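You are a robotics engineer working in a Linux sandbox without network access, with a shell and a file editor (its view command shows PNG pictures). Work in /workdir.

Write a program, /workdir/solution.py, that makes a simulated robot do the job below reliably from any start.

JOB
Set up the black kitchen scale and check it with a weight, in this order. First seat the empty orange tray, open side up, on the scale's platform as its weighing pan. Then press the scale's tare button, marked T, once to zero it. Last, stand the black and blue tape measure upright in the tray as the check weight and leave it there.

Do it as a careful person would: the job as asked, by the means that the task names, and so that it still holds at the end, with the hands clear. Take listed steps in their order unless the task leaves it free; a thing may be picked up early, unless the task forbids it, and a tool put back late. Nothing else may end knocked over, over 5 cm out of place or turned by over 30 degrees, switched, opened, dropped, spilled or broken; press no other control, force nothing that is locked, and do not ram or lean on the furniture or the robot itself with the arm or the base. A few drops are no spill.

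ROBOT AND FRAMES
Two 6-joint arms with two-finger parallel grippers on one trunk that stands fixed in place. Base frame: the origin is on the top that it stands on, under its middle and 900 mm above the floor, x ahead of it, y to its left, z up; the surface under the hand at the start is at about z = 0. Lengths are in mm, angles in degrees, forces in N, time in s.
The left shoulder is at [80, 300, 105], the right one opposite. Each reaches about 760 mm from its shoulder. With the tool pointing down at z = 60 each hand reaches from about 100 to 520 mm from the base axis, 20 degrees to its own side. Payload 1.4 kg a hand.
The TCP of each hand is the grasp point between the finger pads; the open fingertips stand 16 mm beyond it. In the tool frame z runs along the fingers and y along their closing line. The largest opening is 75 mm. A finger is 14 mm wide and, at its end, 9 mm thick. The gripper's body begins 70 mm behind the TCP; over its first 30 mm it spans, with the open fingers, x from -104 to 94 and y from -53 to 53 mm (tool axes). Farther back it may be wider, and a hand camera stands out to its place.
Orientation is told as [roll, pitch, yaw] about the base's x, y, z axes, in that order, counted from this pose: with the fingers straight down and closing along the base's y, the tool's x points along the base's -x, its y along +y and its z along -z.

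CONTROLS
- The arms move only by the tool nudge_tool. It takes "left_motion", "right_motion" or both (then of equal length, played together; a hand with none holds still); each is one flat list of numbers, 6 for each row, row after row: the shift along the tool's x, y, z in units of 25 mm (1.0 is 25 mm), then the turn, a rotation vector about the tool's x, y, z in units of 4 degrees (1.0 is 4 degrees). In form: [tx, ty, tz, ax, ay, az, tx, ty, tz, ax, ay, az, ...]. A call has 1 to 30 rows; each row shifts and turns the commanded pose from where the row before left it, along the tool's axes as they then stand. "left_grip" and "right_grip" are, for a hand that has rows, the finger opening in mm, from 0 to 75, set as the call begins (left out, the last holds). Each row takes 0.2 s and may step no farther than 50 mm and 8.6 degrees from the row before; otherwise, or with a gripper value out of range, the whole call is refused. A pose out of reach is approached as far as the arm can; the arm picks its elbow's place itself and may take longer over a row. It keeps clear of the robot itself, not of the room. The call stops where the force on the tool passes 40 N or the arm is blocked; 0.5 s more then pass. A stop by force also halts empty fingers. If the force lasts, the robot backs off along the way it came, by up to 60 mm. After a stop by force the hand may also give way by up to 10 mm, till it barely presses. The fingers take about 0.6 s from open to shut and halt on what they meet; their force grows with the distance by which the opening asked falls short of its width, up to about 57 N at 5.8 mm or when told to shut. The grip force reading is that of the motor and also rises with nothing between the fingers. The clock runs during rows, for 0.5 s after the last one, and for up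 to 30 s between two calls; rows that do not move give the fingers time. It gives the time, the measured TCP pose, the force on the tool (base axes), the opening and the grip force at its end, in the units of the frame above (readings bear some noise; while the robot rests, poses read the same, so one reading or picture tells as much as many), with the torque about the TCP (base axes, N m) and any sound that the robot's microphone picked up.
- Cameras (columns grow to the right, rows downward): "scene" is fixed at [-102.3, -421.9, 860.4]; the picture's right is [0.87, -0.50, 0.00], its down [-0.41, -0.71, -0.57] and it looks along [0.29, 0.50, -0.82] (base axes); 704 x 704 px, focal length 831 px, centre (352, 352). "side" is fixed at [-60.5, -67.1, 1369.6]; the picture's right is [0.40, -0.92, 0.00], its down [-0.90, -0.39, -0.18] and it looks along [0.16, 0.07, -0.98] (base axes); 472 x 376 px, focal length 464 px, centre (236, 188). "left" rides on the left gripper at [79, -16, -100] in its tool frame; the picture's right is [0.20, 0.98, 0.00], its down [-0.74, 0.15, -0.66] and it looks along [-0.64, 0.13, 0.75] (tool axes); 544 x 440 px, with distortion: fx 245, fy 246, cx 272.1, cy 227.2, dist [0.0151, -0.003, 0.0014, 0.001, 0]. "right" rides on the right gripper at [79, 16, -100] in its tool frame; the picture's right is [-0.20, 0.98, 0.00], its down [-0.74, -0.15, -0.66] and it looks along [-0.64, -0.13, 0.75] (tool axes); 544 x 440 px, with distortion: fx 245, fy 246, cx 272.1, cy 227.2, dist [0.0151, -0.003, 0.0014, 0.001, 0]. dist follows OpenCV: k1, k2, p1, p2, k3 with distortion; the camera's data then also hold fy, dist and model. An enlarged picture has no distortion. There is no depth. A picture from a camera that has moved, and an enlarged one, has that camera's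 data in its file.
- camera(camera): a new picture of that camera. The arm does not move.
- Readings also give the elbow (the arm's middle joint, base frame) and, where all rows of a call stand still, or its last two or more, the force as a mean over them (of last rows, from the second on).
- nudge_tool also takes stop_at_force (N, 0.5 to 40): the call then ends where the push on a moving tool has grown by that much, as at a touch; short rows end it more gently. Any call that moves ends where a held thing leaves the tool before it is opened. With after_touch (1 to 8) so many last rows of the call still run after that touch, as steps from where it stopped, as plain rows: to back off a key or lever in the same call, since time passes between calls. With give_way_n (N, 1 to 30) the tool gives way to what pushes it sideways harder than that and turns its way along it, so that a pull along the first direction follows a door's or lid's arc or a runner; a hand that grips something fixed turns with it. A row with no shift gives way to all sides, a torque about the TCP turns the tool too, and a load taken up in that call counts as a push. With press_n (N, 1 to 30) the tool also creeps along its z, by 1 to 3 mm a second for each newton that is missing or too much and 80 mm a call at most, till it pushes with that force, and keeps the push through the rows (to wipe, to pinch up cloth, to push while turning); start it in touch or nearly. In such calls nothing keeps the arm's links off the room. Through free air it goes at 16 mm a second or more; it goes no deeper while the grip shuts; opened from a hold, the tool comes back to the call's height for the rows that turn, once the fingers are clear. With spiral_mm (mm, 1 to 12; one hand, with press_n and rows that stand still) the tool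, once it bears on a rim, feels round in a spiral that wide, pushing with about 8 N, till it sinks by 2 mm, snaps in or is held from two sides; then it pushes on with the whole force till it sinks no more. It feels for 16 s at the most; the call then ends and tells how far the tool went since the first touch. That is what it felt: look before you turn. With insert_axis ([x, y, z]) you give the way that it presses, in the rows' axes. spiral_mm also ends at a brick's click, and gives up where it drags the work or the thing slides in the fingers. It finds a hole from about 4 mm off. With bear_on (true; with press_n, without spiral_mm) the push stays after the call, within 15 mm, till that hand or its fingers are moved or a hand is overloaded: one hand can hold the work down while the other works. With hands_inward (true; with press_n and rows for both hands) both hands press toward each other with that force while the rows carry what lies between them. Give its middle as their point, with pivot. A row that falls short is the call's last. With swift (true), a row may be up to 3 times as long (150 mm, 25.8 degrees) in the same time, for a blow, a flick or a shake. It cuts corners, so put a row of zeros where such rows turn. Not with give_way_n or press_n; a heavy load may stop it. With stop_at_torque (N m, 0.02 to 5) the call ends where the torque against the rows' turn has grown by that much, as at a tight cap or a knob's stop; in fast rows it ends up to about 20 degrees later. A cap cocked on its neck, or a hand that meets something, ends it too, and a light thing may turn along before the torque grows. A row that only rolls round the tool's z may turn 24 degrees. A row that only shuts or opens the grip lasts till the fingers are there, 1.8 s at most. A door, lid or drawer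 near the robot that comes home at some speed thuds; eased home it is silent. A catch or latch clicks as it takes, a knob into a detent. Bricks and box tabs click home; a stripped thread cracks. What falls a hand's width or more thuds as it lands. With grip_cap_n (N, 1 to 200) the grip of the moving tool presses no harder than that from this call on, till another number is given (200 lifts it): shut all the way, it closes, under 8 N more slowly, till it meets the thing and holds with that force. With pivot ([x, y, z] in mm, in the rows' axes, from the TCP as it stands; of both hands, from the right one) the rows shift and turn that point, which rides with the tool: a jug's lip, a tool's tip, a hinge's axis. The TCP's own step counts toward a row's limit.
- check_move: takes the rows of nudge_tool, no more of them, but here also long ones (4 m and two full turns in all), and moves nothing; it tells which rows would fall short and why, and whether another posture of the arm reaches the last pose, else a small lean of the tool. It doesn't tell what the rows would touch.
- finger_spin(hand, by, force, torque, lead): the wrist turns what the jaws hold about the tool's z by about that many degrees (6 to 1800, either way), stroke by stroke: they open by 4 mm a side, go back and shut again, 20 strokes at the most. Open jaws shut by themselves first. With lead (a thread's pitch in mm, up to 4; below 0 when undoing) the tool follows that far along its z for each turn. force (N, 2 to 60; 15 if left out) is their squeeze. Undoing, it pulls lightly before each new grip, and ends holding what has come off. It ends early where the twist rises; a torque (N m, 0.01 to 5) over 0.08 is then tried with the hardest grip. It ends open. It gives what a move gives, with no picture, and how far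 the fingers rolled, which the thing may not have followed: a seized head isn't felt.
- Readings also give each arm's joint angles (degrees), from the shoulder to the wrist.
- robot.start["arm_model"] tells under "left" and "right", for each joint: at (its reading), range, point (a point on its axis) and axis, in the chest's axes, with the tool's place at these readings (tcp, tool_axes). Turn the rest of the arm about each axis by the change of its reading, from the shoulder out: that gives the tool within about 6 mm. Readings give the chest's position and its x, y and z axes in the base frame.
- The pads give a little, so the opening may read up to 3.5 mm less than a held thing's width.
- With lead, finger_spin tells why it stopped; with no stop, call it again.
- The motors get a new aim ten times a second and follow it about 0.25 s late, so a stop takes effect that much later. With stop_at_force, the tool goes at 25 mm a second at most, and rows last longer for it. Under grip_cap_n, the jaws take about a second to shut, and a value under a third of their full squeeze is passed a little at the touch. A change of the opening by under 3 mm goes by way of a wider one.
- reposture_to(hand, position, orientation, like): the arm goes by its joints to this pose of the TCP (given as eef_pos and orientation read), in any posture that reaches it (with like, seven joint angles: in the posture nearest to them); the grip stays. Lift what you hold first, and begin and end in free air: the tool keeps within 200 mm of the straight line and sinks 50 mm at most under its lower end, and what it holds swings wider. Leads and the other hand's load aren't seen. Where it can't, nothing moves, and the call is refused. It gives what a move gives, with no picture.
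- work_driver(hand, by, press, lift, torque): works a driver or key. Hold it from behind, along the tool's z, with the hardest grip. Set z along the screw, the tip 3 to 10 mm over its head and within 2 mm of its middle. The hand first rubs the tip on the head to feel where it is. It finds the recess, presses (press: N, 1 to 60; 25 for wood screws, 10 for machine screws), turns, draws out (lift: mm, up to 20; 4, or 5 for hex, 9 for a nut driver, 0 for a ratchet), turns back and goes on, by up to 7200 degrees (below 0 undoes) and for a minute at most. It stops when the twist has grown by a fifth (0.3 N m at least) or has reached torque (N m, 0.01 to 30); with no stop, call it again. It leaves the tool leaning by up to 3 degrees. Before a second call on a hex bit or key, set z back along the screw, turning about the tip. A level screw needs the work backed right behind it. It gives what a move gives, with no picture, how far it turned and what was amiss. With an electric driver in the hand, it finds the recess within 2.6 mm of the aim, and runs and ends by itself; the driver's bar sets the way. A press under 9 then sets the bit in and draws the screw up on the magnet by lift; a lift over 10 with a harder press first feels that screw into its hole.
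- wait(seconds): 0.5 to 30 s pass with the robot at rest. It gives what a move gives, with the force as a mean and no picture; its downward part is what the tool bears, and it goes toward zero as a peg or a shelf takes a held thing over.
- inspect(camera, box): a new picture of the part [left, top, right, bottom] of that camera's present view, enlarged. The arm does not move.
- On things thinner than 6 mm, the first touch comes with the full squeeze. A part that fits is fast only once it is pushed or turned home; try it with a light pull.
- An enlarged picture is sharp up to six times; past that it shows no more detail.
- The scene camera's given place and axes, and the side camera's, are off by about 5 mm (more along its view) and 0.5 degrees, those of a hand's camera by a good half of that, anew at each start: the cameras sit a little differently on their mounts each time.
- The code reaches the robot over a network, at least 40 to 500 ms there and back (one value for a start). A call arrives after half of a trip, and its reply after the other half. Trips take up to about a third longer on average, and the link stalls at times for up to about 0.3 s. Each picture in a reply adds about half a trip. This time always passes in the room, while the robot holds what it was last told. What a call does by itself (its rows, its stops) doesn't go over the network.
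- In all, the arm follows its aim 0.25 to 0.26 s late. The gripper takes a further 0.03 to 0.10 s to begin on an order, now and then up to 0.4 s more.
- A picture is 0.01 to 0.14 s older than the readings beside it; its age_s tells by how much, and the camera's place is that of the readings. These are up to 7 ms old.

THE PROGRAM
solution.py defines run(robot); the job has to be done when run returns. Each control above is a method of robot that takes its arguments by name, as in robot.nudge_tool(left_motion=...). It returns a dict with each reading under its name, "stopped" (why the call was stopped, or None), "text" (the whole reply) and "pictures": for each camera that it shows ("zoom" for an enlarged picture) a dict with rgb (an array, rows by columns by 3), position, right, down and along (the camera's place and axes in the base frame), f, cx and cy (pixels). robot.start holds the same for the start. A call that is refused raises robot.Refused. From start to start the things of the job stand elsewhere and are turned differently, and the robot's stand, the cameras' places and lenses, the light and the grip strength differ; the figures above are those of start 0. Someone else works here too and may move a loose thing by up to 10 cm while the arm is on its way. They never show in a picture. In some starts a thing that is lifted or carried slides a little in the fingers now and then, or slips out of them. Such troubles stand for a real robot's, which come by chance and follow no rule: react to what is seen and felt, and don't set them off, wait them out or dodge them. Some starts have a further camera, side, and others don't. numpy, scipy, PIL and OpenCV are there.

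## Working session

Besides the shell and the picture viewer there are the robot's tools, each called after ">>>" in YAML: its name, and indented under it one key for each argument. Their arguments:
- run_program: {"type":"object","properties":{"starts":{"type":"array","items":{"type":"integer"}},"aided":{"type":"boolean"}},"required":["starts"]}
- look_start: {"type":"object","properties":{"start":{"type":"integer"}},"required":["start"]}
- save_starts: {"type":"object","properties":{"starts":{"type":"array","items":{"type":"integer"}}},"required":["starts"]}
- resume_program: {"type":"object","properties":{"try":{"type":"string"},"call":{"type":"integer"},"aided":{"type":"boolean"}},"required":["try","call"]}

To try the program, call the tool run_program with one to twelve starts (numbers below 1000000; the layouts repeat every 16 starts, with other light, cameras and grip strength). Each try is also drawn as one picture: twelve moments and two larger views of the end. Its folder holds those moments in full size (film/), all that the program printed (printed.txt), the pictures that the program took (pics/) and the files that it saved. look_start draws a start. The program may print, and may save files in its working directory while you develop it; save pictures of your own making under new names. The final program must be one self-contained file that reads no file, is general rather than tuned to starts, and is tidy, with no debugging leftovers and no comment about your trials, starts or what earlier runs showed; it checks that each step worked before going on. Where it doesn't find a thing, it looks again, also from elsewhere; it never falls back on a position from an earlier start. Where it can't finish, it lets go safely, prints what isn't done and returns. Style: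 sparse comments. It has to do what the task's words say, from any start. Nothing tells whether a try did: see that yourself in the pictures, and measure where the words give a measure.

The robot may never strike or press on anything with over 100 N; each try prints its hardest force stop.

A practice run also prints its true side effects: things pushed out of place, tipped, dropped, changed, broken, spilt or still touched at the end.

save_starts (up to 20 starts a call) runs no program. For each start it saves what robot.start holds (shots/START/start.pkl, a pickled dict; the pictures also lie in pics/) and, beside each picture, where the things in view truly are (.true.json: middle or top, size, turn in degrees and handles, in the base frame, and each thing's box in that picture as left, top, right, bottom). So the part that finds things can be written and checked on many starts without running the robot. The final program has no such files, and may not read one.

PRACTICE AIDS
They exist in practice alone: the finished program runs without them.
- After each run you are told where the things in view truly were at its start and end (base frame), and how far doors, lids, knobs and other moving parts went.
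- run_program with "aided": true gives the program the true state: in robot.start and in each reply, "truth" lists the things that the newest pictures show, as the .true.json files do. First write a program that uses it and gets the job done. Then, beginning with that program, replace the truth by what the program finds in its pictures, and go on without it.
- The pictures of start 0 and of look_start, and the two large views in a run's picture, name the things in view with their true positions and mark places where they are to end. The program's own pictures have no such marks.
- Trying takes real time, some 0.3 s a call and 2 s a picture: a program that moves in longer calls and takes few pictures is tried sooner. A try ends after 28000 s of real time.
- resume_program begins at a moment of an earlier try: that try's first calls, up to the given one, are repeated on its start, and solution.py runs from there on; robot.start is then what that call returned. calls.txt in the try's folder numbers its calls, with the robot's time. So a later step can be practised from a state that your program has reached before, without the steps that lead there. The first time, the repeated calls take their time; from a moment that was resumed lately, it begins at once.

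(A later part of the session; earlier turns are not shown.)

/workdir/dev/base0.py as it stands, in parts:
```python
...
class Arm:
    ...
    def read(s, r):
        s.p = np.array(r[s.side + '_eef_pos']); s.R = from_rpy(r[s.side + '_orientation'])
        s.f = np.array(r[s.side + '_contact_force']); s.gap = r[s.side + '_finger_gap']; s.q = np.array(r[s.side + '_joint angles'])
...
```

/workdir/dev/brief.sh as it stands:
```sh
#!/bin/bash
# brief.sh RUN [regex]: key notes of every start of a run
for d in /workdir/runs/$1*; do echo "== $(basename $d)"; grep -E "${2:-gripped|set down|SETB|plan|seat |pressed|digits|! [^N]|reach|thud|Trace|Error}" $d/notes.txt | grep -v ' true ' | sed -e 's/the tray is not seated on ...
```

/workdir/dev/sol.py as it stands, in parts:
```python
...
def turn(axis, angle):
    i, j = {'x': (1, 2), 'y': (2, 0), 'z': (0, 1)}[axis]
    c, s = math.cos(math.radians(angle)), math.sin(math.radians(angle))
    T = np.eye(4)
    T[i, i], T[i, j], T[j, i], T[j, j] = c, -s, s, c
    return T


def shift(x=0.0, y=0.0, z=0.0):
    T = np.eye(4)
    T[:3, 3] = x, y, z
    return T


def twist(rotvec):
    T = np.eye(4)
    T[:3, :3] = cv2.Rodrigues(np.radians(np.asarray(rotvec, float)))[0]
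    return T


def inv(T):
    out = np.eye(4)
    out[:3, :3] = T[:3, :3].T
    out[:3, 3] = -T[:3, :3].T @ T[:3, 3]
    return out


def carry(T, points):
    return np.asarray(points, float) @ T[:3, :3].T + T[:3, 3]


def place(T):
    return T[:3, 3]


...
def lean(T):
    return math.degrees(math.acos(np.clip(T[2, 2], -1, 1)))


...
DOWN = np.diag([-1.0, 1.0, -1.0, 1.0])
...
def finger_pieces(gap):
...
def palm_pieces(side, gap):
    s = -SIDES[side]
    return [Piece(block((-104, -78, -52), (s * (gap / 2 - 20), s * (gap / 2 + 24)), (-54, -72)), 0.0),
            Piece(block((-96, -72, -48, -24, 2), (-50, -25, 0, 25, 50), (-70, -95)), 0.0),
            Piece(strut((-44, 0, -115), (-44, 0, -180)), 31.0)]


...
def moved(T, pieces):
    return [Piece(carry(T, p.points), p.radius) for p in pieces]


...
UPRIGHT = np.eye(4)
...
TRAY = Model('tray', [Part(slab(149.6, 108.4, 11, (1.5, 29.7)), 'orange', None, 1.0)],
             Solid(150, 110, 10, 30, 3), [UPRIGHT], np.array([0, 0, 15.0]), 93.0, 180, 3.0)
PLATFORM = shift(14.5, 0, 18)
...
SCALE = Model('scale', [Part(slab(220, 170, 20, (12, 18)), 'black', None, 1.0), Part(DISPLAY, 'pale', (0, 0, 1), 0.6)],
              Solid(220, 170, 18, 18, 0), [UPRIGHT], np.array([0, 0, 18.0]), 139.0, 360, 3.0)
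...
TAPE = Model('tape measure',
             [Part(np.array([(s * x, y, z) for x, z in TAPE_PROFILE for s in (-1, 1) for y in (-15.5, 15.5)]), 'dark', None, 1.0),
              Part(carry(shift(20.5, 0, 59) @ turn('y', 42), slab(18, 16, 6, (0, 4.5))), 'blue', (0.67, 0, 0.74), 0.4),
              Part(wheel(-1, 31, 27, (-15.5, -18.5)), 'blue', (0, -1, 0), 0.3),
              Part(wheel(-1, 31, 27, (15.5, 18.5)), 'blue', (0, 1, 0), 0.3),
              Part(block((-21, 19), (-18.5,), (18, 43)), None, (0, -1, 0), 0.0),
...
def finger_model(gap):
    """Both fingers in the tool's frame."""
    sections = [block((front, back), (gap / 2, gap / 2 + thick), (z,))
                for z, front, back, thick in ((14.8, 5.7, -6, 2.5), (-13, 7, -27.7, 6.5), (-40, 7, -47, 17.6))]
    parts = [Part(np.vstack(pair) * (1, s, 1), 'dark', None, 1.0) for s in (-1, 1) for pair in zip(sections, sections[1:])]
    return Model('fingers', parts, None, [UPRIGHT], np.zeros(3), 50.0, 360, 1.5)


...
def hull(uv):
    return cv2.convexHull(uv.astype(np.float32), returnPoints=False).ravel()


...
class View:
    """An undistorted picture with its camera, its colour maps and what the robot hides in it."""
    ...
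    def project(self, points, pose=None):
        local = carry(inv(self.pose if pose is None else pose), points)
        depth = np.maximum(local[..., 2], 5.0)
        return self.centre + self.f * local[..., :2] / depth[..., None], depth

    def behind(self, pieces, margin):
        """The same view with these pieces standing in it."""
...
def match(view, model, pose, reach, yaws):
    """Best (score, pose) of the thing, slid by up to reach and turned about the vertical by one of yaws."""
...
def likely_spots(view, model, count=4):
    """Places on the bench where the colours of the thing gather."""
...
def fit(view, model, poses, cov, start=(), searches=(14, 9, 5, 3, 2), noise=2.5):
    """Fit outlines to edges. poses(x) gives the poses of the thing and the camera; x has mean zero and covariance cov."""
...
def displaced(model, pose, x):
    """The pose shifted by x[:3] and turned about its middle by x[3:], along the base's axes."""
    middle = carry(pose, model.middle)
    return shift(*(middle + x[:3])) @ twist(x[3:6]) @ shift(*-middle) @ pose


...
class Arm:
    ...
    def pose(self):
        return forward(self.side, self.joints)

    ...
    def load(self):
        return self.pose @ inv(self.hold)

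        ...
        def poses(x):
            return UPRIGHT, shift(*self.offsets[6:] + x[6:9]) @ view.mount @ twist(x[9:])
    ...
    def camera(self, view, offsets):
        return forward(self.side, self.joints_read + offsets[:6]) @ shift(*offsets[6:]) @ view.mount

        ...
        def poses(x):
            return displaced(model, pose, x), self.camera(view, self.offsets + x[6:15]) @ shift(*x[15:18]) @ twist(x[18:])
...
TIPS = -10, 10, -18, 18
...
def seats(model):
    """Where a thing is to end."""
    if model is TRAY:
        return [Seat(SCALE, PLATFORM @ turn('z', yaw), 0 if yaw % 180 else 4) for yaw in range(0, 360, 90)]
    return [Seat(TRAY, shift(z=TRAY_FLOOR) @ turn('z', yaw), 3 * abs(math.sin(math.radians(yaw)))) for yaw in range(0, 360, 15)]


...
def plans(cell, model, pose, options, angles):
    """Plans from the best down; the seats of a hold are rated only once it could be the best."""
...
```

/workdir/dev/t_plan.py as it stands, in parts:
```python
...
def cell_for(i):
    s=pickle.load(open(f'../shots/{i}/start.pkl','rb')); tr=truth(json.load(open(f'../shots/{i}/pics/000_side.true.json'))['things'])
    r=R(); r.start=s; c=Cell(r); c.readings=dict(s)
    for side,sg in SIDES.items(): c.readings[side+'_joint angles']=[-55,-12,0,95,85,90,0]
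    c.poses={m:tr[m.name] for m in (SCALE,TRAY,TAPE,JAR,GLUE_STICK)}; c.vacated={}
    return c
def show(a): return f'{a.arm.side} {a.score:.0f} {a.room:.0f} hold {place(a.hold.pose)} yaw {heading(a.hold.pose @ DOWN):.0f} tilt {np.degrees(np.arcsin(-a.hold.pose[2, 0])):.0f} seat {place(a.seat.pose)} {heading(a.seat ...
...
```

```bash
cd /workdir/dev; cat p2_vision.py | sed -n 1,369p
```

```text
# ---------------------------------------------------------------- the things

# A part is convex and of one colour; facing is None for a main body, else the way its face looks.
Part = namedtuple('Part', 'points colour facing weight')
UPRIGHT = np.eye(4)


class Model(namedtuple('Model', 'name parts solid stances middle radius symmetry grain')):
    __hash__, __eq__ = object.__hash__, object.__eq__


TRAY_FLOOR = 3.0
TRAY = Model('tray', [Part(slab(149.6, 108.4, 11, (1.5, 29.7)), 'orange', None, 1.0)],
             Solid(150, 110, 10, 30, 3), [UPRIGHT], np.array([0, 0, 15.0]), 93.0, 180, 3.0)

PLATFORM = shift(14.5, 0, 18)
BUTTON = shift(-86, -55, 21)
DISPLAY = block((-98.2, -73.8), (-30.2, 30.2), (18,))
UNIT_WIDTH, DIGIT_WIDTH = 17.5, 12.0
SCALE = Model('scale', [Part(slab(220, 170, 20, (12, 18)), 'black', None, 1.0), Part(DISPLAY, 'pale', (0, 0, 1), 0.6)],
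              Solid(220, 170, 18, 18, 0), [UPRIGHT], np.array([0, 0, 18.0]), 139.0, 360, 3.0)

TAPE_PROFILE = [(32, 0), (35, 3), (35, 27), (33, 39), (30, 47.5), (25, 55), (18.5, 60), (11, 63.2), (3, 64.6)]
TAPE = Model('tape measure',
             [Part(np.array([(s * x, y, z) for x, z in TAPE_PROFILE for s in (-1, 1) for y in (-15.5, 15.5)]), 'dark', None, 1.0),
              Part(carry(shift(20.5, 0, 59) @ turn('y', 42), slab(18, 16, 6, (0, 4.5))), 'blue', (0.67, 0, 0.74), 0.4),
              Part(wheel(-1, 31, 27, (-15.5, -18.5)), 'blue', (0, -1, 0), 0.3),
              Part(wheel(-1, 31, 27, (15.5, 18.5)), 'blue', (0, 1, 0), 0.3),
              Part(block((-21, 19), (-18.5,), (18, 43)), None, (0, -1, 0), 0.0),
              Part(block((-12, 10), (18.5, 20), (7, 54)), None, (0, 1, 0), 0.0)],
             Solid(71, 37, 3, 66, 0), [UPRIGHT, shift(0, 32, 17) @ turn('x', 90), shift(0, -32, 17) @ turn('x', -90)],
             np.array([0, 0, 32.0]), 50.0, 360, 1.5)

# Tall things on the bench that the hands have to pass.
GLUE_STICK = Model('glue stick', [Part(slab(25, 25, 12.5, (10, 92)), 'purple', None, 1.0)],
                   post(14, 93), [UPRIGHT], np.array([0, 0, 50.0]), 30.0, 1, 2.0)
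JAR = Model('jar', [Part(slab(56, 56, 28, (86, 102)), 'orange', None, 1.0)],
            post(33, 103), [UPRIGHT], np.array([0, 0, 95.0]), 35.0, 1, 2.0)

# The ring round the foot of the robot's mast marks the origin.
RING = Model('ring', [Part(slab(99, 99, 49.5, (0, 40)), 'grey', None, 1.0),
                      Part(np.vstack([slab(74, 74, 4, (42, 56)), slab(52, 52, 4, (96,))]), None, (0, 0, 1), 0.0)],
             MAST_FOOT[0], [UPRIGHT], np.array([0, 0, 20.0]), 50.0, 1, 2.0)


def finger_model(gap):
    """Both fingers in the tool's frame."""
    sections = [block((front, back), (gap / 2, gap / 2 + thick), (z,))
                for z, front, back, thick in ((14.8, 5.7, -6, 2.5), (-13, 7, -27.7, 6.5), (-40, 7, -47, 17.6))]
    parts = [Part(np.vstack(pair) * (1, s, 1), 'dark', None, 1.0) for s in (-1, 1) for pair in zip(sections, sections[1:])]
    return Model('fingers', parts, None, [UPRIGHT], np.zeros(3), 50.0, 360, 1.5)


def body(model):
    return [Piece(np.vstack([part.points for part in model.parts]), 0.0)]


def outline(model):
    s = model.solid
    corners = block((-s.length / 2, s.length / 2), (-s.width / 2, s.width / 2), (0,))[[0, 1, 3, 2, 0]]
    ring = np.vstack([strut(a, b, 18) for a, b in zip(corners, corners[1:])])
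    return [Piece(np.vstack([ring, ring + (0, 0, s.height)]), 0.0)]


def nearest_stance(model, pose):
    return max(model.stances, key=lambda stance: stance[2, :3] @ pose[2, :3])


def lowest(model, pose):
    return carry(pose, body(model)[0].points)[:, 2].min()


# ---------------------------------------------------------------- pictures

BARE_BENCH = block(np.arange(-60, 160, 10), np.arange(-600, 600, 10), (0,))
WOOD_OVER_GRIPPER = np.array([0.145, -0.31, 0.95])


def ramp(x, low, high):
    return np.clip((x - low) / (high - low), 0, 1)


def hull(uv):
    return cv2.convexHull(uv.astype(np.float32), returnPoints=False).ravel()


def fill(image, uv, value, grow=0.0):
    outline = np.round(np.clip(uv[hull(uv)] - 0.5, -3e4, 3e4) * 8).astype(np.int32)
    cv2.fillConvexPoly(image, outline, value, cv2.LINE_8, 3)
    if grow >= 0.5:
        cv2.polylines(image, [np.vstack([outline, outline[:1]])], False, value, min(int(2 * grow + 1), 500), cv2.LINE_8, 3)


class View:
    """An undistorted picture with its camera, its colour maps and what the robot hides in it."""

    def __init__(self, picture, tone=None):
        self.f, self.centre = picture['f'], np.array([picture['cx'], picture['cy']])
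        self.pose = np.eye(4)
        self.pose[:3] = np.stack([picture[k] for k in ('right', 'down', 'along', 'position')], 1)
        self.pose[:3, :3] = Rotation.from_matrix(self.pose[:3, :3]).as_matrix()
        rgb = np.ascontiguousarray(picture['rgb'])
        self.size = np.array(rgb.shape[1::-1])
        self.depth = np.full(rgb.shape[:2], 1e5, np.float32)
        if 'dist' in picture:
            ideal = np.array([[self.f, 0, self.centre[0] - 0.5], [0, self.f, self.centre[1] - 0.5], [0, 0, 1]])
            real = ideal.copy()
            real[1, 1] = picture.get('fy', self.f)
            lens = real, np.asarray(picture['dist'], float), None, ideal
            self.depth[cv2.undistort(np.full(rgb.shape[:2], 255, np.uint8), *lens) < 255] = 0
            rgb = cv2.undistort(rgb, *lens)
        self.rgb = rgb
        r, g, b = np.moveaxis(np.log(cv2.GaussianBlur(rgb.astype(np.float32), (0, 0), 0.7) + 2), 2, 0)
        logs = np.stack([r - g, b - g, g], 2)
        self.tone = self.wood_tone(logs, 'dist' in picture) if tone is None else tone
        red, blue, light = np.moveaxis(logs - self.tone.astype(np.float32), 2, 0)
        dark = ramp(2.5 * np.minimum(blue, 0.6) - light, 0.65, 1.15) * ramp(red, 0.3, 0.15)
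        self.maps = {
            'orange': ramp(red - blue, 0.25, 0.5) * ramp(red, 0.08, 0.2) * ramp(blue, 0.1, 0.0),
            'grey': ramp(blue - red, 0.12, 0.3),
            'dark': dark,
            'black': dark * ramp(blue - red, 0.74, 0.6),
            'blue': ramp(blue - red, 0.5, 0.78) * ramp(red, -0.1, -0.18) * ramp(light, -2.1, -1.7),
            'pale': ramp(light, -0.75, -0.3) * ramp(blue - red, 0.15, 0.3) * ramp(blue, 0.5, 0.4),
            'purple': ramp(blue, 0.6, 0.8) * ramp(red, 0.05, 0.15)}

    def wood_tone(self, logs, on_hand):
        """Log colour of the bench top, against which all colours are judged."""
        if not on_hand:
            uv = self.project(BARE_BENCH)[0].astype(int)
            pixels = logs[tuple(uv[((uv >= 0) & (uv < self.size)).all(1)].T[::-1])]
            yellow = pixels[:, 0] - pixels[:, 1]
            return np.median(pixels[yellow > np.percentile(yellow, 75) - 0.15], 0)
        tone = np.median(logs[385:435, 200:350].reshape(-1, 3), 0) + WOOD_OVER_GRIPPER
        pixels = logs[::3, ::3].reshape(-1, 3)
        for _ in range(3):
            near = pixels[(np.abs(pixels - tone) < (0.08, 0.11, 0.6)).all(1)]
            if len(near) > 0.04 * len(pixels):
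                tone = np.median(near, 0)
        return tone

    def project(self, points, pose=None):
        local = carry(inv(self.pose if pose is None else pose), points)
        depth = np.maximum(local[..., 2], 5.0)
        return self.centre + self.f * local[..., :2] / depth[..., None], depth

    def behind(self, pieces, margin):
        """The same view with these pieces standing in it."""
        view = copy.copy(self)
        view.depth = self.depth.copy()
        for points, radius in pieces:
            uv, depth = self.project(points)
            ahead = depth > radius + 20
            if ahead.any():
                cover = np.zeros(self.depth.shape, np.uint8)
                fill(cover, uv[ahead], 1, (radius + margin) * self.f / np.median(depth[ahead]))
                view.depth[cover > 0] = np.minimum(view.depth[cover > 0], np.median(depth[ahead]))
        return view

    def box(self, point, radius):
        """The part of the picture round a point, or None if that lies outside."""
        uv, depth = self.project(point)
        reach = radius * self.f / depth
        low, high = np.clip([uv - reach, uv + reach], 0, self.size).astype(int)
        return [*map(int, low), *map(int, high)] if np.all(high - low > max(reach, 16)) else None

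    def sample(self, image, uv):
        uv = (uv - 0.5).astype(np.float32)
        return cv2.remap(image, uv[..., 0], uv[..., 1], cv2.INTER_LINEAR)

    def visible(self, uv, depth, colour):
        """Where a colour can be judged: not behind the robot, nor, if it is dark like the robot, in front of it."""
        uv = (uv - 0.5).astype(np.float32)
        free = cv2.remap(self.depth, uv[..., 0], uv[..., 1], cv2.INTER_NEAREST)
        return (free > (1e4 if colour in ('grey', 'dark', 'black') else depth)) & (depth > 5)

    def falls(self, colour, at, normals, depth, search):
        """Where a colour ends along the normals through some points, how sharply, and whether that can be seen."""
        step = np.maximum(0.5 * self.f / depth, 0.5)
        span = max(int(search * np.median(self.f / depth / step)), 3)
        line = at[:, None] + np.arange(-span - 4, span + 5)[None, :, None] * (step[:, None] * normals)[:, None]
        seen = self.visible(line, depth[:, None] + 10, colour)
        drop = ndimage.correlate1d(self.sample(self.maps[colour], line), np.array([1, 2, 2, 3, 0, -3, -2, -2, -1]) / 8, 1)
        drop = (drop * ndimage.minimum_filter1d(seen, 9, 1))[:, 4:-4]
        offsets = np.arange(-span, span + 1)
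        peak = np.argmax(drop * (1 - 0.3 * (offsets / span) ** 2), 1)
        steepest = drop[np.arange(len(at)), peak]
        around = np.clip(drop - 0.6 * steepest[:, None], 0, None) * (np.abs(offsets - offsets[peak][:, None]) <= 3)
        offset = (around * offsets).sum(1) / np.maximum(around.sum(1), 1e-6)
        return at + (offset * step)[:, None] * normals, steepest, seen[:, span:span + 9].all(1) | (steepest > 0.2)

    def overhead(self, corner, cells, grain, height, colours):
        """Each colour's map and visibility, resampled on a level grid whose columns run along x."""
        x, y = np.meshgrid(*(corner[k] + (np.arange(cells[k]) + 0.5) * grain for k in (0, 1)))
        uv, depth = self.project(np.stack([x, y, np.full_like(x, height)], -1))
        seen = {colour: self.visible(uv, depth - 30, colour).astype(np.float32) for colour in colours}
        return {colour: self.sample(self.maps[colour], uv) * seen[colour] for colour in colours}, seen


def aspect(part, pose, eye):
    """How squarely a part faces the eye, from -1 to 1."""
    toward = carry(inv(pose), eye) - part.points.mean(0)
    return 1.0 if part.facing is None else np.dot(part.facing, toward) / np.linalg.norm(toward)


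def front_to_back(model, pose, eye):
    def layer(part):
        return 0 if part.facing is None else np.sign(aspect(part, pose, eye))
    return sorted((p for p in model.parts if p.colour or layer(p) > 0), key=lambda p: (-layer(p), p.colour is not None))


def stencil(model, pose, eye, half):
    """How the thing should look on the level grid through its middle: (colour, sign, weight, mask) terms."""
    middle = carry(pose, model.middle)
    labels = np.zeros((2 * half, 2 * half), np.uint8)
    parts = front_to_back(model, pose, eye)[::-1]
    for index, part in enumerate(parts, 1):
        rays = carry(pose, part.points) - eye
        flat = eye[:2] + rays[:, :2] * ((middle[2] - eye[2]) / np.minimum(rays[:, 2:], -5))
        fill(labels, (flat - middle[:2]) / model.grain + half, index)
    halo = cv2.dilate(labels, np.ones((9, 9), np.uint8)).astype(bool) & (labels == 0)
    terms = [(model.parts[0].colour, -1, 1.0, halo)]
    for index, part in enumerate(parts, 1):
        mask = labels == index
        if part.colour:
            terms.append((part.colour, 1, part.weight * min(mask.sum() / 60, 1) * ramp(abs(aspect(part, pose, eye)), 0.2, 0.5), mask))
        if part.facing is None and len(colours_of(model)) > 1:
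            terms.append((model.parts[1].colour, -1, 0.5, mask))
    return terms


def colours_of(model):
    return {part.colour for part in model.parts if part.colour}


def match(view, model, pose, reach, yaws):
    """Best (score, pose) of the thing, slid by up to reach and turned about the vertical by one of yaws."""
    eye, middle, best = place(view.pose), carry(pose, model.middle), (-1.0, pose)
    slant = min(math.dist(middle, eye) / max(eye[2] - middle[2], 1), 4)
    half, slack = int((model.radius + model.middle[2] * slant) / model.grain) + 5, int(reach / model.grain)
    maps, seen = view.overhead(middle[:2] - (half + slack) * model.grain, (2 * (half + slack),) * 2, model.grain, middle[2],
                               colours_of(model))
    for yaw in yaws:
        turned = displaced(model, pose, (0, 0, 0, 0, 0, yaw))
        total, weights = 0.0, 0.0
        for colour, sign, weight, mask in stencil(model, turned, eye, half):
            if weight > 0 and mask.any():
                mask = (mask / mask.sum()).astype(np.float32)
                share = cv2.matchTemplate(seen[colour], mask, cv2.TM_CCORR)
                total += sign * weight * (2 * cv2.matchTemplate(maps[colour], mask, cv2.TM_CCORR) - share) / np.maximum(share, 0.4)
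                weights += weight
        row, col = np.unravel_index(np.argmax(total), total.shape)
        if total[row, col] / weights > best[0]:
            best = total[row, col] / weights, shift((col - slack) * model.grain, (row - slack) * model.grain) @ turned
    return best


def likely_spots(view, model, count=4):
    """Places on the bench where the colours of the thing gather."""
    grain, corner = 4.0, np.array([-160.0, -880.0])
    maps, seen = view.overhead(corner, (230, 440), grain, model.middle[2], colours_of(model))
    def mean(colour, width):
        size = (int(width / grain),) * 2
        return cv2.blur(maps[colour], size) / np.maximum(cv2.blur(seen[colour], size), 0.4)
    colour = model.parts[0].colour
    score = mean(colour, model.radius) - 0.6 * mean(colour, 2.6 * model.radius)
    if model is TAPE:
        score = (mean('dark', 70) - 0.6 * mean('dark', 140) - 0.5 * mean('blue', 70)) * ramp(mean('blue', 60), 0.005, 0.03)
    spots = []
    while len(spots) < count and score.max() > 0.06:
        row, col = np.unravel_index(np.argmax(score), score.shape)
        spots.append(corner + (col + 0.5, row + 0.5) * np.array(grain))
        cv2.circle(score, (int(col), int(row)), int((model.radius + 20) / grain), 0, -1)
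    return spots


def edges(view, model, pose, camera, search):
    """Points of the thing's outlines, their normals in the picture, the edges found along these, and their clearness."""
    parts, found = front_to_back(model, pose, place(camera)), []
    shapes = [view.project(carry(pose, part.points), camera) for part in parts]
    outlines = [uv[hull(uv)].astype(np.float32) for uv, _ in shapes]
    for index, (part, (uv, depth)) in enumerate(zip(parts, shapes)):
        if part.colour is None:
            continue
        detail = part.facing is not None and aspect(part, pose, place(camera)) > 0.3
        colour = part.colour if detail else model.parts[0].colour
        covers = outlines[:index] + ([] if detail else outlines[index + 1:])
        ring, pixel = hull(uv), view.f / np.median(depth)
        outline, solid = uv[ring], part.points[ring]
        steps = np.roll(outline, -1, 0) - outline
        lengths = np.linalg.norm(steps, axis=1) + 1e-9
        marks = np.linspace(0, lengths.sum(), int(np.clip(lengths.sum() / pixel / (1.3 * model.grain), 8, 200)), endpoint=False)
        k = np.searchsorted(np.cumsum(lengths), marks, 'right')
        t = (marks - np.cumsum(lengths)[k] + lengths[k]) / lengths[k]
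        near, far = depth[ring][k], np.roll(depth[ring], -1)[k]
        points = solid[k] + (t * near / (t * near + (1 - t) * far))[:, None] * (np.roll(solid, -1, 0) - solid)[k]
        at, depth = view.project(carry(pose, points), camera)
        normals = steps[k][:, ::-1] * (1, -1) / lengths[k][:, None]
        normals *= np.sign(((at - outline.mean(0)) * normals).sum(1))[:, None]
        free = np.array([all(cv2.pointPolygonTest(o, tuple(p), True) < -(pixel if detail else 0) for o in covers) for p in at])
        targets, drop, visible = view.falls(colour, at, normals, depth, search)
        shadow = (colour == 'dark') & (carry(pose, points)[:, 2] < lowest(model, pose) + 2) & (drop < 0.85)
        found.append([a[free & visible & ~shadow] for a in (points, normals, targets, ramp(drop, 0.2, 0.5), np.full(len(at), not detail))])
    return [np.concatenate(a) for a in zip(*found)]


# Support is the share of the visible outlines that edges confirm; length and marks are those of the body and of its details.
Fit = namedtuple('Fit', 'pose camera x cov support length marks surprise')


def fit(view, model, poses, cov, start=(), searches=(14, 9, 5, 3, 2), noise=2.5):
    """Fit outlines to edges. poses(x) gives the poses of the thing and the camera; x has mean zero and covariance cov."""
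    x, prior = np.r_[start, np.zeros(len(cov) - len(start))], np.linalg.inv(cov)
    for search in np.repeat(searches, 2):
        points, normals, targets, clear, main = edges(view, model, *poses(x), search)
        if len(points) < 8:
            return Fit(*poses(x), x, cov, 0.0, 0.0, 0.0, 0.0)
        def misses(x):
            pose, camera = poses(x)
            uv, depth = view.project(carry(pose, points), camera)
            return ((uv - targets) * normals).sum(1) * depth / view.f
        miss = misses(x)
        slopes = np.stack([(misses(x + 0.01 * e) - miss) / 0.01 for e in np.eye(len(x))], 1)
        weight = clear / (1 + (miss / (0.5 * search)) ** 2) / noise ** 2
        hessian = prior + slopes.T @ (weight[:, None] * slopes)
        x = x - np.linalg.solve(hessian, prior @ x + slopes.T @ (weight * miss))
    good = clear * (np.abs(misses(x)) < 2.0)
    lengths = 1.3 * model.grain * good[main].sum(), 1.3 * model.grain * good[~main].sum()
    return Fit(*poses(x), x, np.linalg.inv(hessian), good.mean(), *lengths, x @ prior @ x)


def displaced(model, pose, x):
    """The pose shifted by x[:3] and turned about its middle by x[3:], along the base's axes."""
    middle = carry(pose, model.middle)
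    return shift(*(middle + x[:3])) @ twist(x[3:6]) @ shift(*-middle) @ pose


def displacement(model, a, b):
    return np.r_[carry(b, model.middle) - carry(a, model.middle), a[:3, :3] @ rotvec(a, b)]


def fit_fixed(view, model, pose, spread=(20, 20, 0.3, 0.3, 0.3, 20)):
    return fit(view, model, lambda x: (displaced(model, pose, x), view.pose), np.diag(spread) ** 2)


def strength(found):
    return found.support * (found.length + found.marks)


def convincing(model, found, known=False):
    """Whether a fit shows the thing; where it wasn't expected, its details must show too."""
    support, marks = (0.5, 0) if known else {SCALE: (0.52, 80), TAPE: (0.6, 20), JAR: (0.7, 0)}.get(model, (0.6, 0))
    return found.support > support and found.marks >= marks and found.length + found.marks > (1.1 if known else 2.4) * model.radius


def read_display(view, scale):
    """The number of digits that the scale shows, or None if they can't be made out."""
    along, up = np.meshgrid(np.arange(27.5, -27.5, -0.2), np.arange(10.8, -10.8, -0.2))
    uv, depth = view.project(carry(scale, DISPLAY.mean(0) + np.stack([up, along, 0 * up], -1)))
    if not view.visible(uv, depth, 'pale').all():
        return None
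    green = cv2.GaussianBlur(view.sample(view.rgb[..., 1].astype(np.float32), uv), (0, 0), 1.0)
    ink = 1 - green / np.maximum(cv2.morphologyEx(green, cv2.MORPH_CLOSE, np.ones((23, 23))), 1)
    _, _, boxes, _ = cv2.connectedComponentsWithStats((ink > max(0.45 * np.percentile(ink, 97), 0.12)).astype(np.uint8))
    signs = [(left, left + width) for left, _, width, height, _ in boxes[1:] * 0.2 if height > 6 and width > 2]
    if len(signs) < 2 or abs(np.min(signs) + np.max(signs) - 55) > 8:
        return None
    return max(1, round((np.ptp(signs) - UNIT_WIDTH) / DIGIT_WIDTH))
```

```bash
cd /workdir; cat runs/038_start451/pics/135_left.json; echo; bash dev/brief.sh 039; cat dev/t_420.py | head -40
```

```text
{"position": [244.7, 108.0, 155.9], "right": [-0.5745, 0.8168, 0.0533], "down": [0.7834, 0.5299, 0.3248], "along": [0.237, 0.2283, -0.9443], "f": 245.0, "cx": 272.1, "cy": 227.2, "fy": 246.0, "dist": [0.0151, -0.003, 0.0014, 0.001, 0], "model": "radial", "age_s": 0.109}
== 039_start451
[22] plan left tray 24.74 25.00 hold [ -0. -53. 31.] yaw -0 tilt 10 gap 32.0 seat [14.5 0. 18. ] -90 0
[29] gripped 2.00 [ -0.1 -53.3 31.6]
[39] set down [1.7 0.6 3.6] [0.2, -0.3, 3.5]
[50] pressed True [395.2 17.1 64.5] ['a touch in row 9
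[54] digits [1]
[54] plan left tape 34.60 25.00 hold [ 0. 0. 42.] yaw 0 tilt 25 gap 68.0 seat [0. 0. 3.] 75 0
[62] gripped 31.70 [ 1.7 -0. 44.2]
[71] set down [ 3.4 -1.9 7.4] [3.9, -1.8, 2.5]
from t_plan import *
for x,y,yaw,k in [(73,-155,int(y),1) for y in sys.argv[1:]]:
    c=cell_for(4); c.vacated[TRAY]=c.poses[TRAY]; c.vacated[TAPE]=c.poses[TAPE]; c.poses[TRAY]=c.poses[SCALE]@PLATFORM@turn('z',-90)
    P=turn('z',yaw)@TAPE.stances[k]; c.poses[TAPE]=shift(x-carry(P,TAPE.middle)[0],y-carry(P,TAPE.middle)[1])@P; t0=time.time()
    try: print(x,y,yaw,k,f'{lean(P):.0f}',show(choose(c,TAPE,seats(TAPE)+laid_out(c)+stopovers(c,TAPE))),f'{time.time()-t0:.0f}s')
    except Setback as e: print(x,y,yaw,k,e)
```

```bash
cd /workdir/dev; cat > t_451.py <<'E'
import sys,json,pickle,glob
exec(open('/workdir/dev/sol.py').read())
def note(*a): pass
np.set_printoptions(precision=1,suppress=True,linewidth=200)
from PIL import Image
run=sys.argv[1]
def pic(f):
    p=json.load(open(f[:-3]+'json')); p['rgb']=np.array(Image.open(f).convert('RGB')); return p
st=pickle.load(open('/workdir/shots/0/start.pkl','rb'))
def mount(side):
    v=View(st['pictures'][side]); r,p,y=st[side+'_orientation']
    return inv(shift(*st[side+'_eef_pos'])@turn('z',y)@turn('y',p)@turn('x',r)@DOWN)@v.pose
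ims=[]
for n in sys.argv[2:]:
    f=glob.glob(f'/workdir/runs/{run}/pics/{n}_*.png')[0]; side='left' if 'left' in f else 'right'
    v=View(pic(f)); M=mount(side); tool=v.pose@inv(M)
    fm=fit(v,finger_model(75),lambda x:(UPRIGHT,shift(*x[:3])@M@twist(x[3:])),np.diag([2.5]*3+[.3]*3)**2,searches=(7,5,3,2),noise=.8)
    M2=fm.camera
    v2=v.behind(moved(tool,finger_pieces(75)+palm_pieces(side,75)),4)
    best=None
    for s in likely_spots(v2,TAPE,3):
        for stn in TAPE.stances:
            sc,P=match(v2,TAPE,shift(*s)@stn,45,range(0,360,12))
            if best is None or sc>best[0]: best=sc,P
    P=best[1]
    # tape level on the bench, camera free
    fd=fit(v2,TAPE,lambda x:(displaced(TAPE,P,np.r_[0,0,0,0,0,x[6]]),shift(*x[:3])@v.pose@twist(x[3:6])),np.diag([15,15,15,3,3,3,15.])**2)
    T=fd.camera@inv(M2)
    rel=inv(fd.pose)@T
    print(n,'read tool',place(tool),'mount',fm.x[:3],'| sup %.2f len %.0f/%.0f'%(fd.support,fd.length,fd.marks),'lean %.0f'%lean(fd.pose),'tool z',place(T)[2].round(1),'tool in tape',place(rel),'ty',rel[:3,1].round(2)*100,'tz',rel[:3,2]*100, 'sd z %.1f'%np.sqrt(fd.cov[2,2]))
    im=v.rgb[:,:,::-1].copy()
    for p in TAPE.parts:
        uv,_=v.project(carry(fd.pose,p.points),fd.camera); cv2.polylines(im,[np.round((uv[hull(uv)]-.5)*8).astype(np.int32)],True,(0,255,0),1,cv2.LINE_AA,3)
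    ims.append(im)
while len(ims)%3: ims.append(ims[0]*0)
cv2.imwrite('/workdir/tmp/a.png',np.vstack([np.hstack(ims[i:i+3]) for i in range(0,len(ims),3)]))
E
python3 t_451.py 038_start451 074 092 109 132 135 149 152 167 170
```

```text
074 read tool [ 143.9 -111.2   97.7] mount [ 0.8  0.2 -5.7] | sup 0.87 len 210/0 lean 0 tool z 81.7 tool in tape [-14.2   1.7  81.7] ty [ -0. 100.   1.] tz [ 43.    0.6 -90.3] sd z 5.7
092 read tool [173.8 -71.2  97.3] mount [ 0.6 -0.2 -6.6] | sup 0.78 len 185/0 lean 0 tool z 85.1 tool in tape [-19.   -1.1  85.1] ty [ -7. 100.   6.] tz [ 41.2   8.6 -90.7] sd z 6.0
109 read tool [131.4   7.4  80.8] mount [-7.1  1.7  5.2] | sup 0.68 len 83/0 lean 0 tool z 76.8 tool in tape [-59.3 -84.9  76.8] ty [99. 15. -3.] tz [ -2.3  -3.6 -99.9] sd z 5.0
132 read tool [283.1 140.7  66.4] mount [-7.   1.8  5.3] | sup 0.96 len 288/159 lean 90 tool z 70.5 tool in tape [ 2.7 53.5 82.1] ty [100.  -1.  -0.] tz [ -1.3 -94.8 -31.8] sd z 1.3
135 read tool [271.4 135.2  33.9] mount [-7.1  1.8  5.4] | sup 0.96 len 289/152 lean 90 tool z 37.9 tool in tape [ 3.5 20.9 71.9] ty [100.  -1.   0.] tz [ -0.9 -94.2 -33.5] sd z 1.0
149 read tool [282.  132.2  65.1] mount [-7.   1.9  5.3] | sup 0.96 len 287/157 lean 90 tool z 69.3 tool in tape [ 1.9 52.3 83.3] ty [100.  -0.  -0.] tz [ -0.2 -93.7 -35. ] sd z 1.5
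152 read tool [269.3 127.5  30.5] mount [-7.1  1.8  5.4] | sup 0.97 len 289/153 lean 90 tool z 34.4 tool in tape [ 2.5 17.4 72.1] ty [100.   0.  -0.] tz [  0.1 -92.8 -37.2] sd z 1.1
167 read tool [285.  129.6  64.6] mount [-6.9  1.8  5.1] | sup 0.95 len 284/155 lean 90 tool z 68.8 tool in tape [ 1.2 51.8 84.1] ty [100.  -1.  -0.] tz [ -0.9 -93.2 -36.2] sd z 1.6
170 read tool [272.5 125.1  30.5] mount [-6.9  1.7  5. ] | sup 0.97 len 289/154 lean 90 tool z 34.0 tool in tape [ 1.3 17.  72.8] ty [100.   0.   1.] tz [  0.5 -92.8 -37.2] sd z 1.2
```

View /workdir/tmp/a.png

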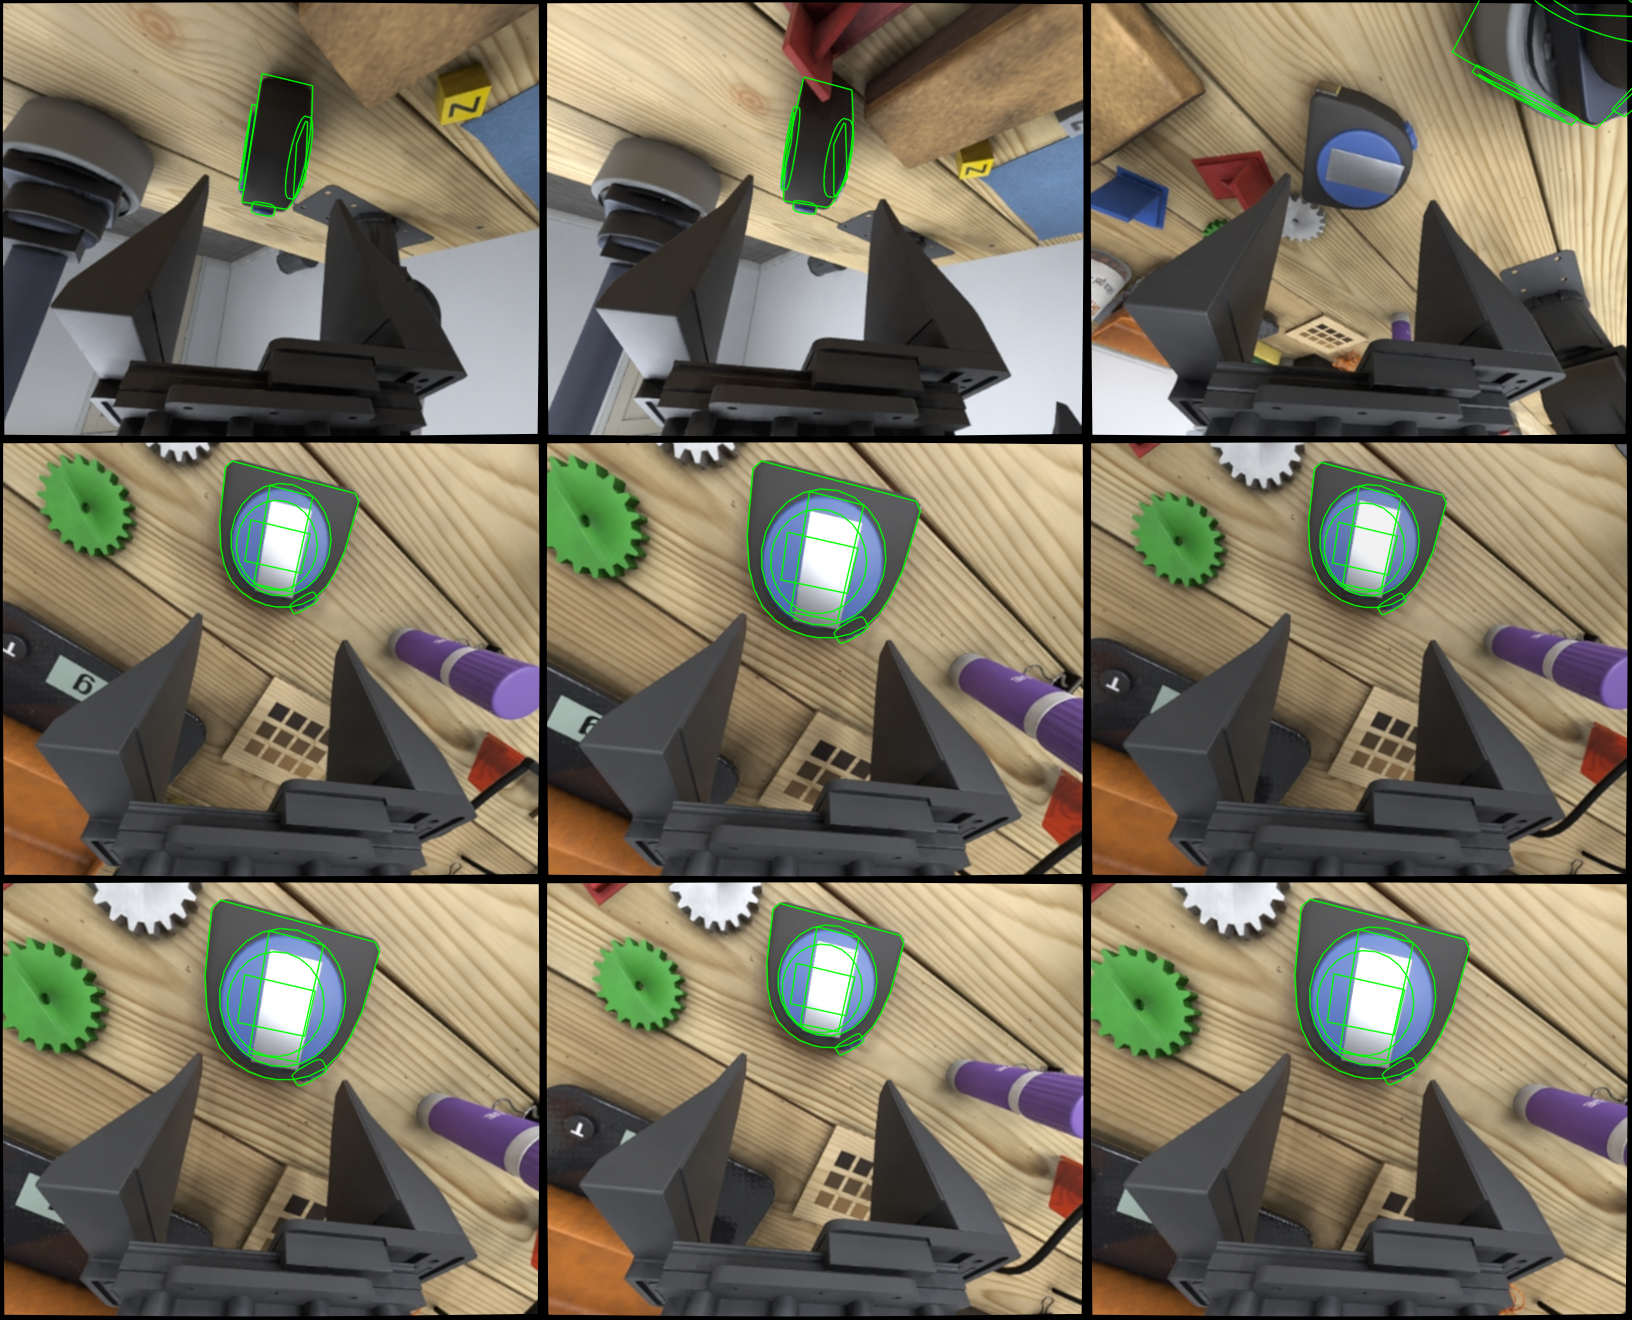

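```bash
cd /workdir/dev; cat t_plan.py; cat > t_451b.py <<'E'
from t_plan import *
for yaw in range(0,360,30):
  for k in (1,2):
    x,y=242,108
    c=cell_for(3); c.vacated[TRAY]=c.poses[TRAY]; c.vacated[TAPE]=c.poses[TAPE]; c.poses[TRAY]=c.poses[SCALE]@PLATFORM@turn('z',-90)
    P=turn('z',yaw+20)@TAPE.stances[k]; c.poses[TAPE]=shift(x-carry(P,TAPE.middle)[0],y-carry(P,TAPE.middle)[1])@P; t0=time.time()
    p=next(plans(c,TAPE,c.poses[TAPE],seats(TAPE),TIPS),None)
    if p: print(yaw+20,k,show(p),'tool z %.1f'%place(c.poses[TAPE]@p.hold.pose)[2])
E
python3 t_451b.py
```

```text
import sol,sys
from vis import *
sol.note=lambda *a:None
class R:
    pass
def cell_for(i):
    s=pickle.load(open(f'../shots/{i}/start.pkl','rb')); tr=truth(json.load(open(f'../shots/{i}/pics/000_side.true.json'))['things'])
    r=R(); r.start=s; c=Cell(r); c.readings=dict(s)
    for side,sg in SIDES.items(): c.readings[side+'_joint angles']=[-55,-12,0,95,85,90,0]
    c.poses={m:tr[m.name] for m in (SCALE,TRAY,TAPE,JAR,GLUE_STICK)}; c.vacated={}
    return c
def show(a): return f'{a.arm.side} {a.score:.0f} {a.room:.0f} hold {place(a.hold.pose)} yaw {heading(a.hold.pose @ DOWN):.0f} tilt {np.degrees(np.arcsin(-a.hold.pose[2, 0])):.0f} seat {place(a.seat.pose)} {heading(a.seat.pose):.0f} {lean(a.seat.pose):.0f}'
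if __name__=='__main__':
  for i in range(16):
    c=cell_for(i); line=f'{i}'; t0=time.time()
    for m in (TRAY,TAPE):
        try: p=choose(c,m,seats(m)+stopovers(c,m)); line+=' | '+show(p); c.vacated[m]=c.poses[m]; c.poses[m]=goal(c,p.seat)
        except Setback as e: line+=' | FAIL'
    _,a,q,_=viewpoint(c,SCALE); _,b,_,T=press_station(c); line+=f' | view {a.side[0]} {heading(forward(a.side,q)@DOWN):.0f} {180-lean(forward(a.side,q)):.0f} press {b.side[0]} {heading(T@DOWN):.0f} {180-lean(T):.0f}'
    print(line,f'{time.time()-t0:.1f}s')
50 1 right -29 17 hold [ 0.  16.6 29.4] yaw -90 tilt 70 seat [-0.  -9.9  7.8] 180 18 tool z 33.6
110 1 left -30 15 hold [ 0.  16.6 29.4] yaw -90 tilt 70 seat [-0.  -9.9  7.8] 180 18 tool z 33.6
140 2 left -29 17 hold [ -0.  -16.6  29.4] yaw 90 tilt 70 seat [-0.  -9.9  7.8] -0 18 tool z 33.6
170 2 left -31 13 hold [ -0.  -16.6  29.4] yaw 90 tilt 70 seat [-0.  -9.9  7.8] -0 18 tool z 33.6
230 2 right -29 17 hold [ -0.  -16.6  29.4] yaw 90 tilt 70 seat [-0.  -9.9  7.8] -0 18 tool z 33.6
290 2 left -30 15 hold [ -0.  -16.6  29.4] yaw 90 tilt 70 seat [-0.  -9.9  7.8] -0 18 tool z 33.6
320 1 left -29 17 hold [ 0.  16.6 29.4] yaw -90 tilt 70 seat [-0.  -9.9  7.8] 180 18 tool z 33.6
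350 1 left -31 13 hold [ 0.  16.6 29.4] yaw -90 tilt 70 seat [-0.  -9.9  7.8] 180 18 tool z 33.6
```

```bash
cd /workdir/runs; grep -h -B1 -A0 "gripped" */notes.txt | grep -E "gripped (5|6|7)[0-9]\." | head -40; grep -l -E "gripped (5|6|7)[0-9]\." */notes.txt
```

```text
[60] gripped 71.60 [-1.2 -2.1 31.6]
[68] gripped 71.40 [-1.   1.1 30.3]
[61] gripped 71.50 [ 1.2  4.6 31.1]
[164] gripped 71.60 [-0.6  0.1 32. ]
[357] gripped 71.10 [ 0.3  8.4 36.9]
[59] gripped 71.10 [ 0.5  3.3 35.1]
[90] gripped 71.20 [ 0.4 11.9 36.4]
[64] gripped 71.30 [ 0.6 13.  34.3]
[61] gripped 71.20 [-0.6 13.3 35.6]
[60] gripped 71.40 [-0.5 10.8 35.2]
[61] gripped 71.40 [-0.9 10.  33.6]
[62] gripped 71.10 [-0.   9.4 33.4]
[82] gripped 66.30 [  1.9 -10.9  32.9]
[105] gripped 71.60 [  0.5 -15.7  31.1]
[71] gripped 67.00 [-0.7  7.3 31.1]
[94] gripped 71.70 [-0.5  9.8 28. ]
[164] gripped 72.60 [-0.   6.3 29.5]
[119] gripped 71.40 [ 1.5 11.8 34.5]
[64] gripped 71.40 [ 0.6 13.2 35.4]
[67] gripped 71.10 [-0.3 -4.8 34.1]
[86] gripped 71.20 [-0.2  1.6 33.3]
011_start25/notes.txt
014_start27/notes.txt
014_start41/notes.txt
015_start43/notes.txt
015_start59/notes.txt
015_start75/notes.txt
016_start107/notes.txt
016_start43/notes.txt
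016_start59/notes.txt
016_start91/notes.txt
017_start105/notes.txt
019_start137/notes.txt
020_start151/notes.txt
023_start171/notes.txt
030_start315/notes.txt
037_start429/notes.txt
037_start438/notes.txt
```

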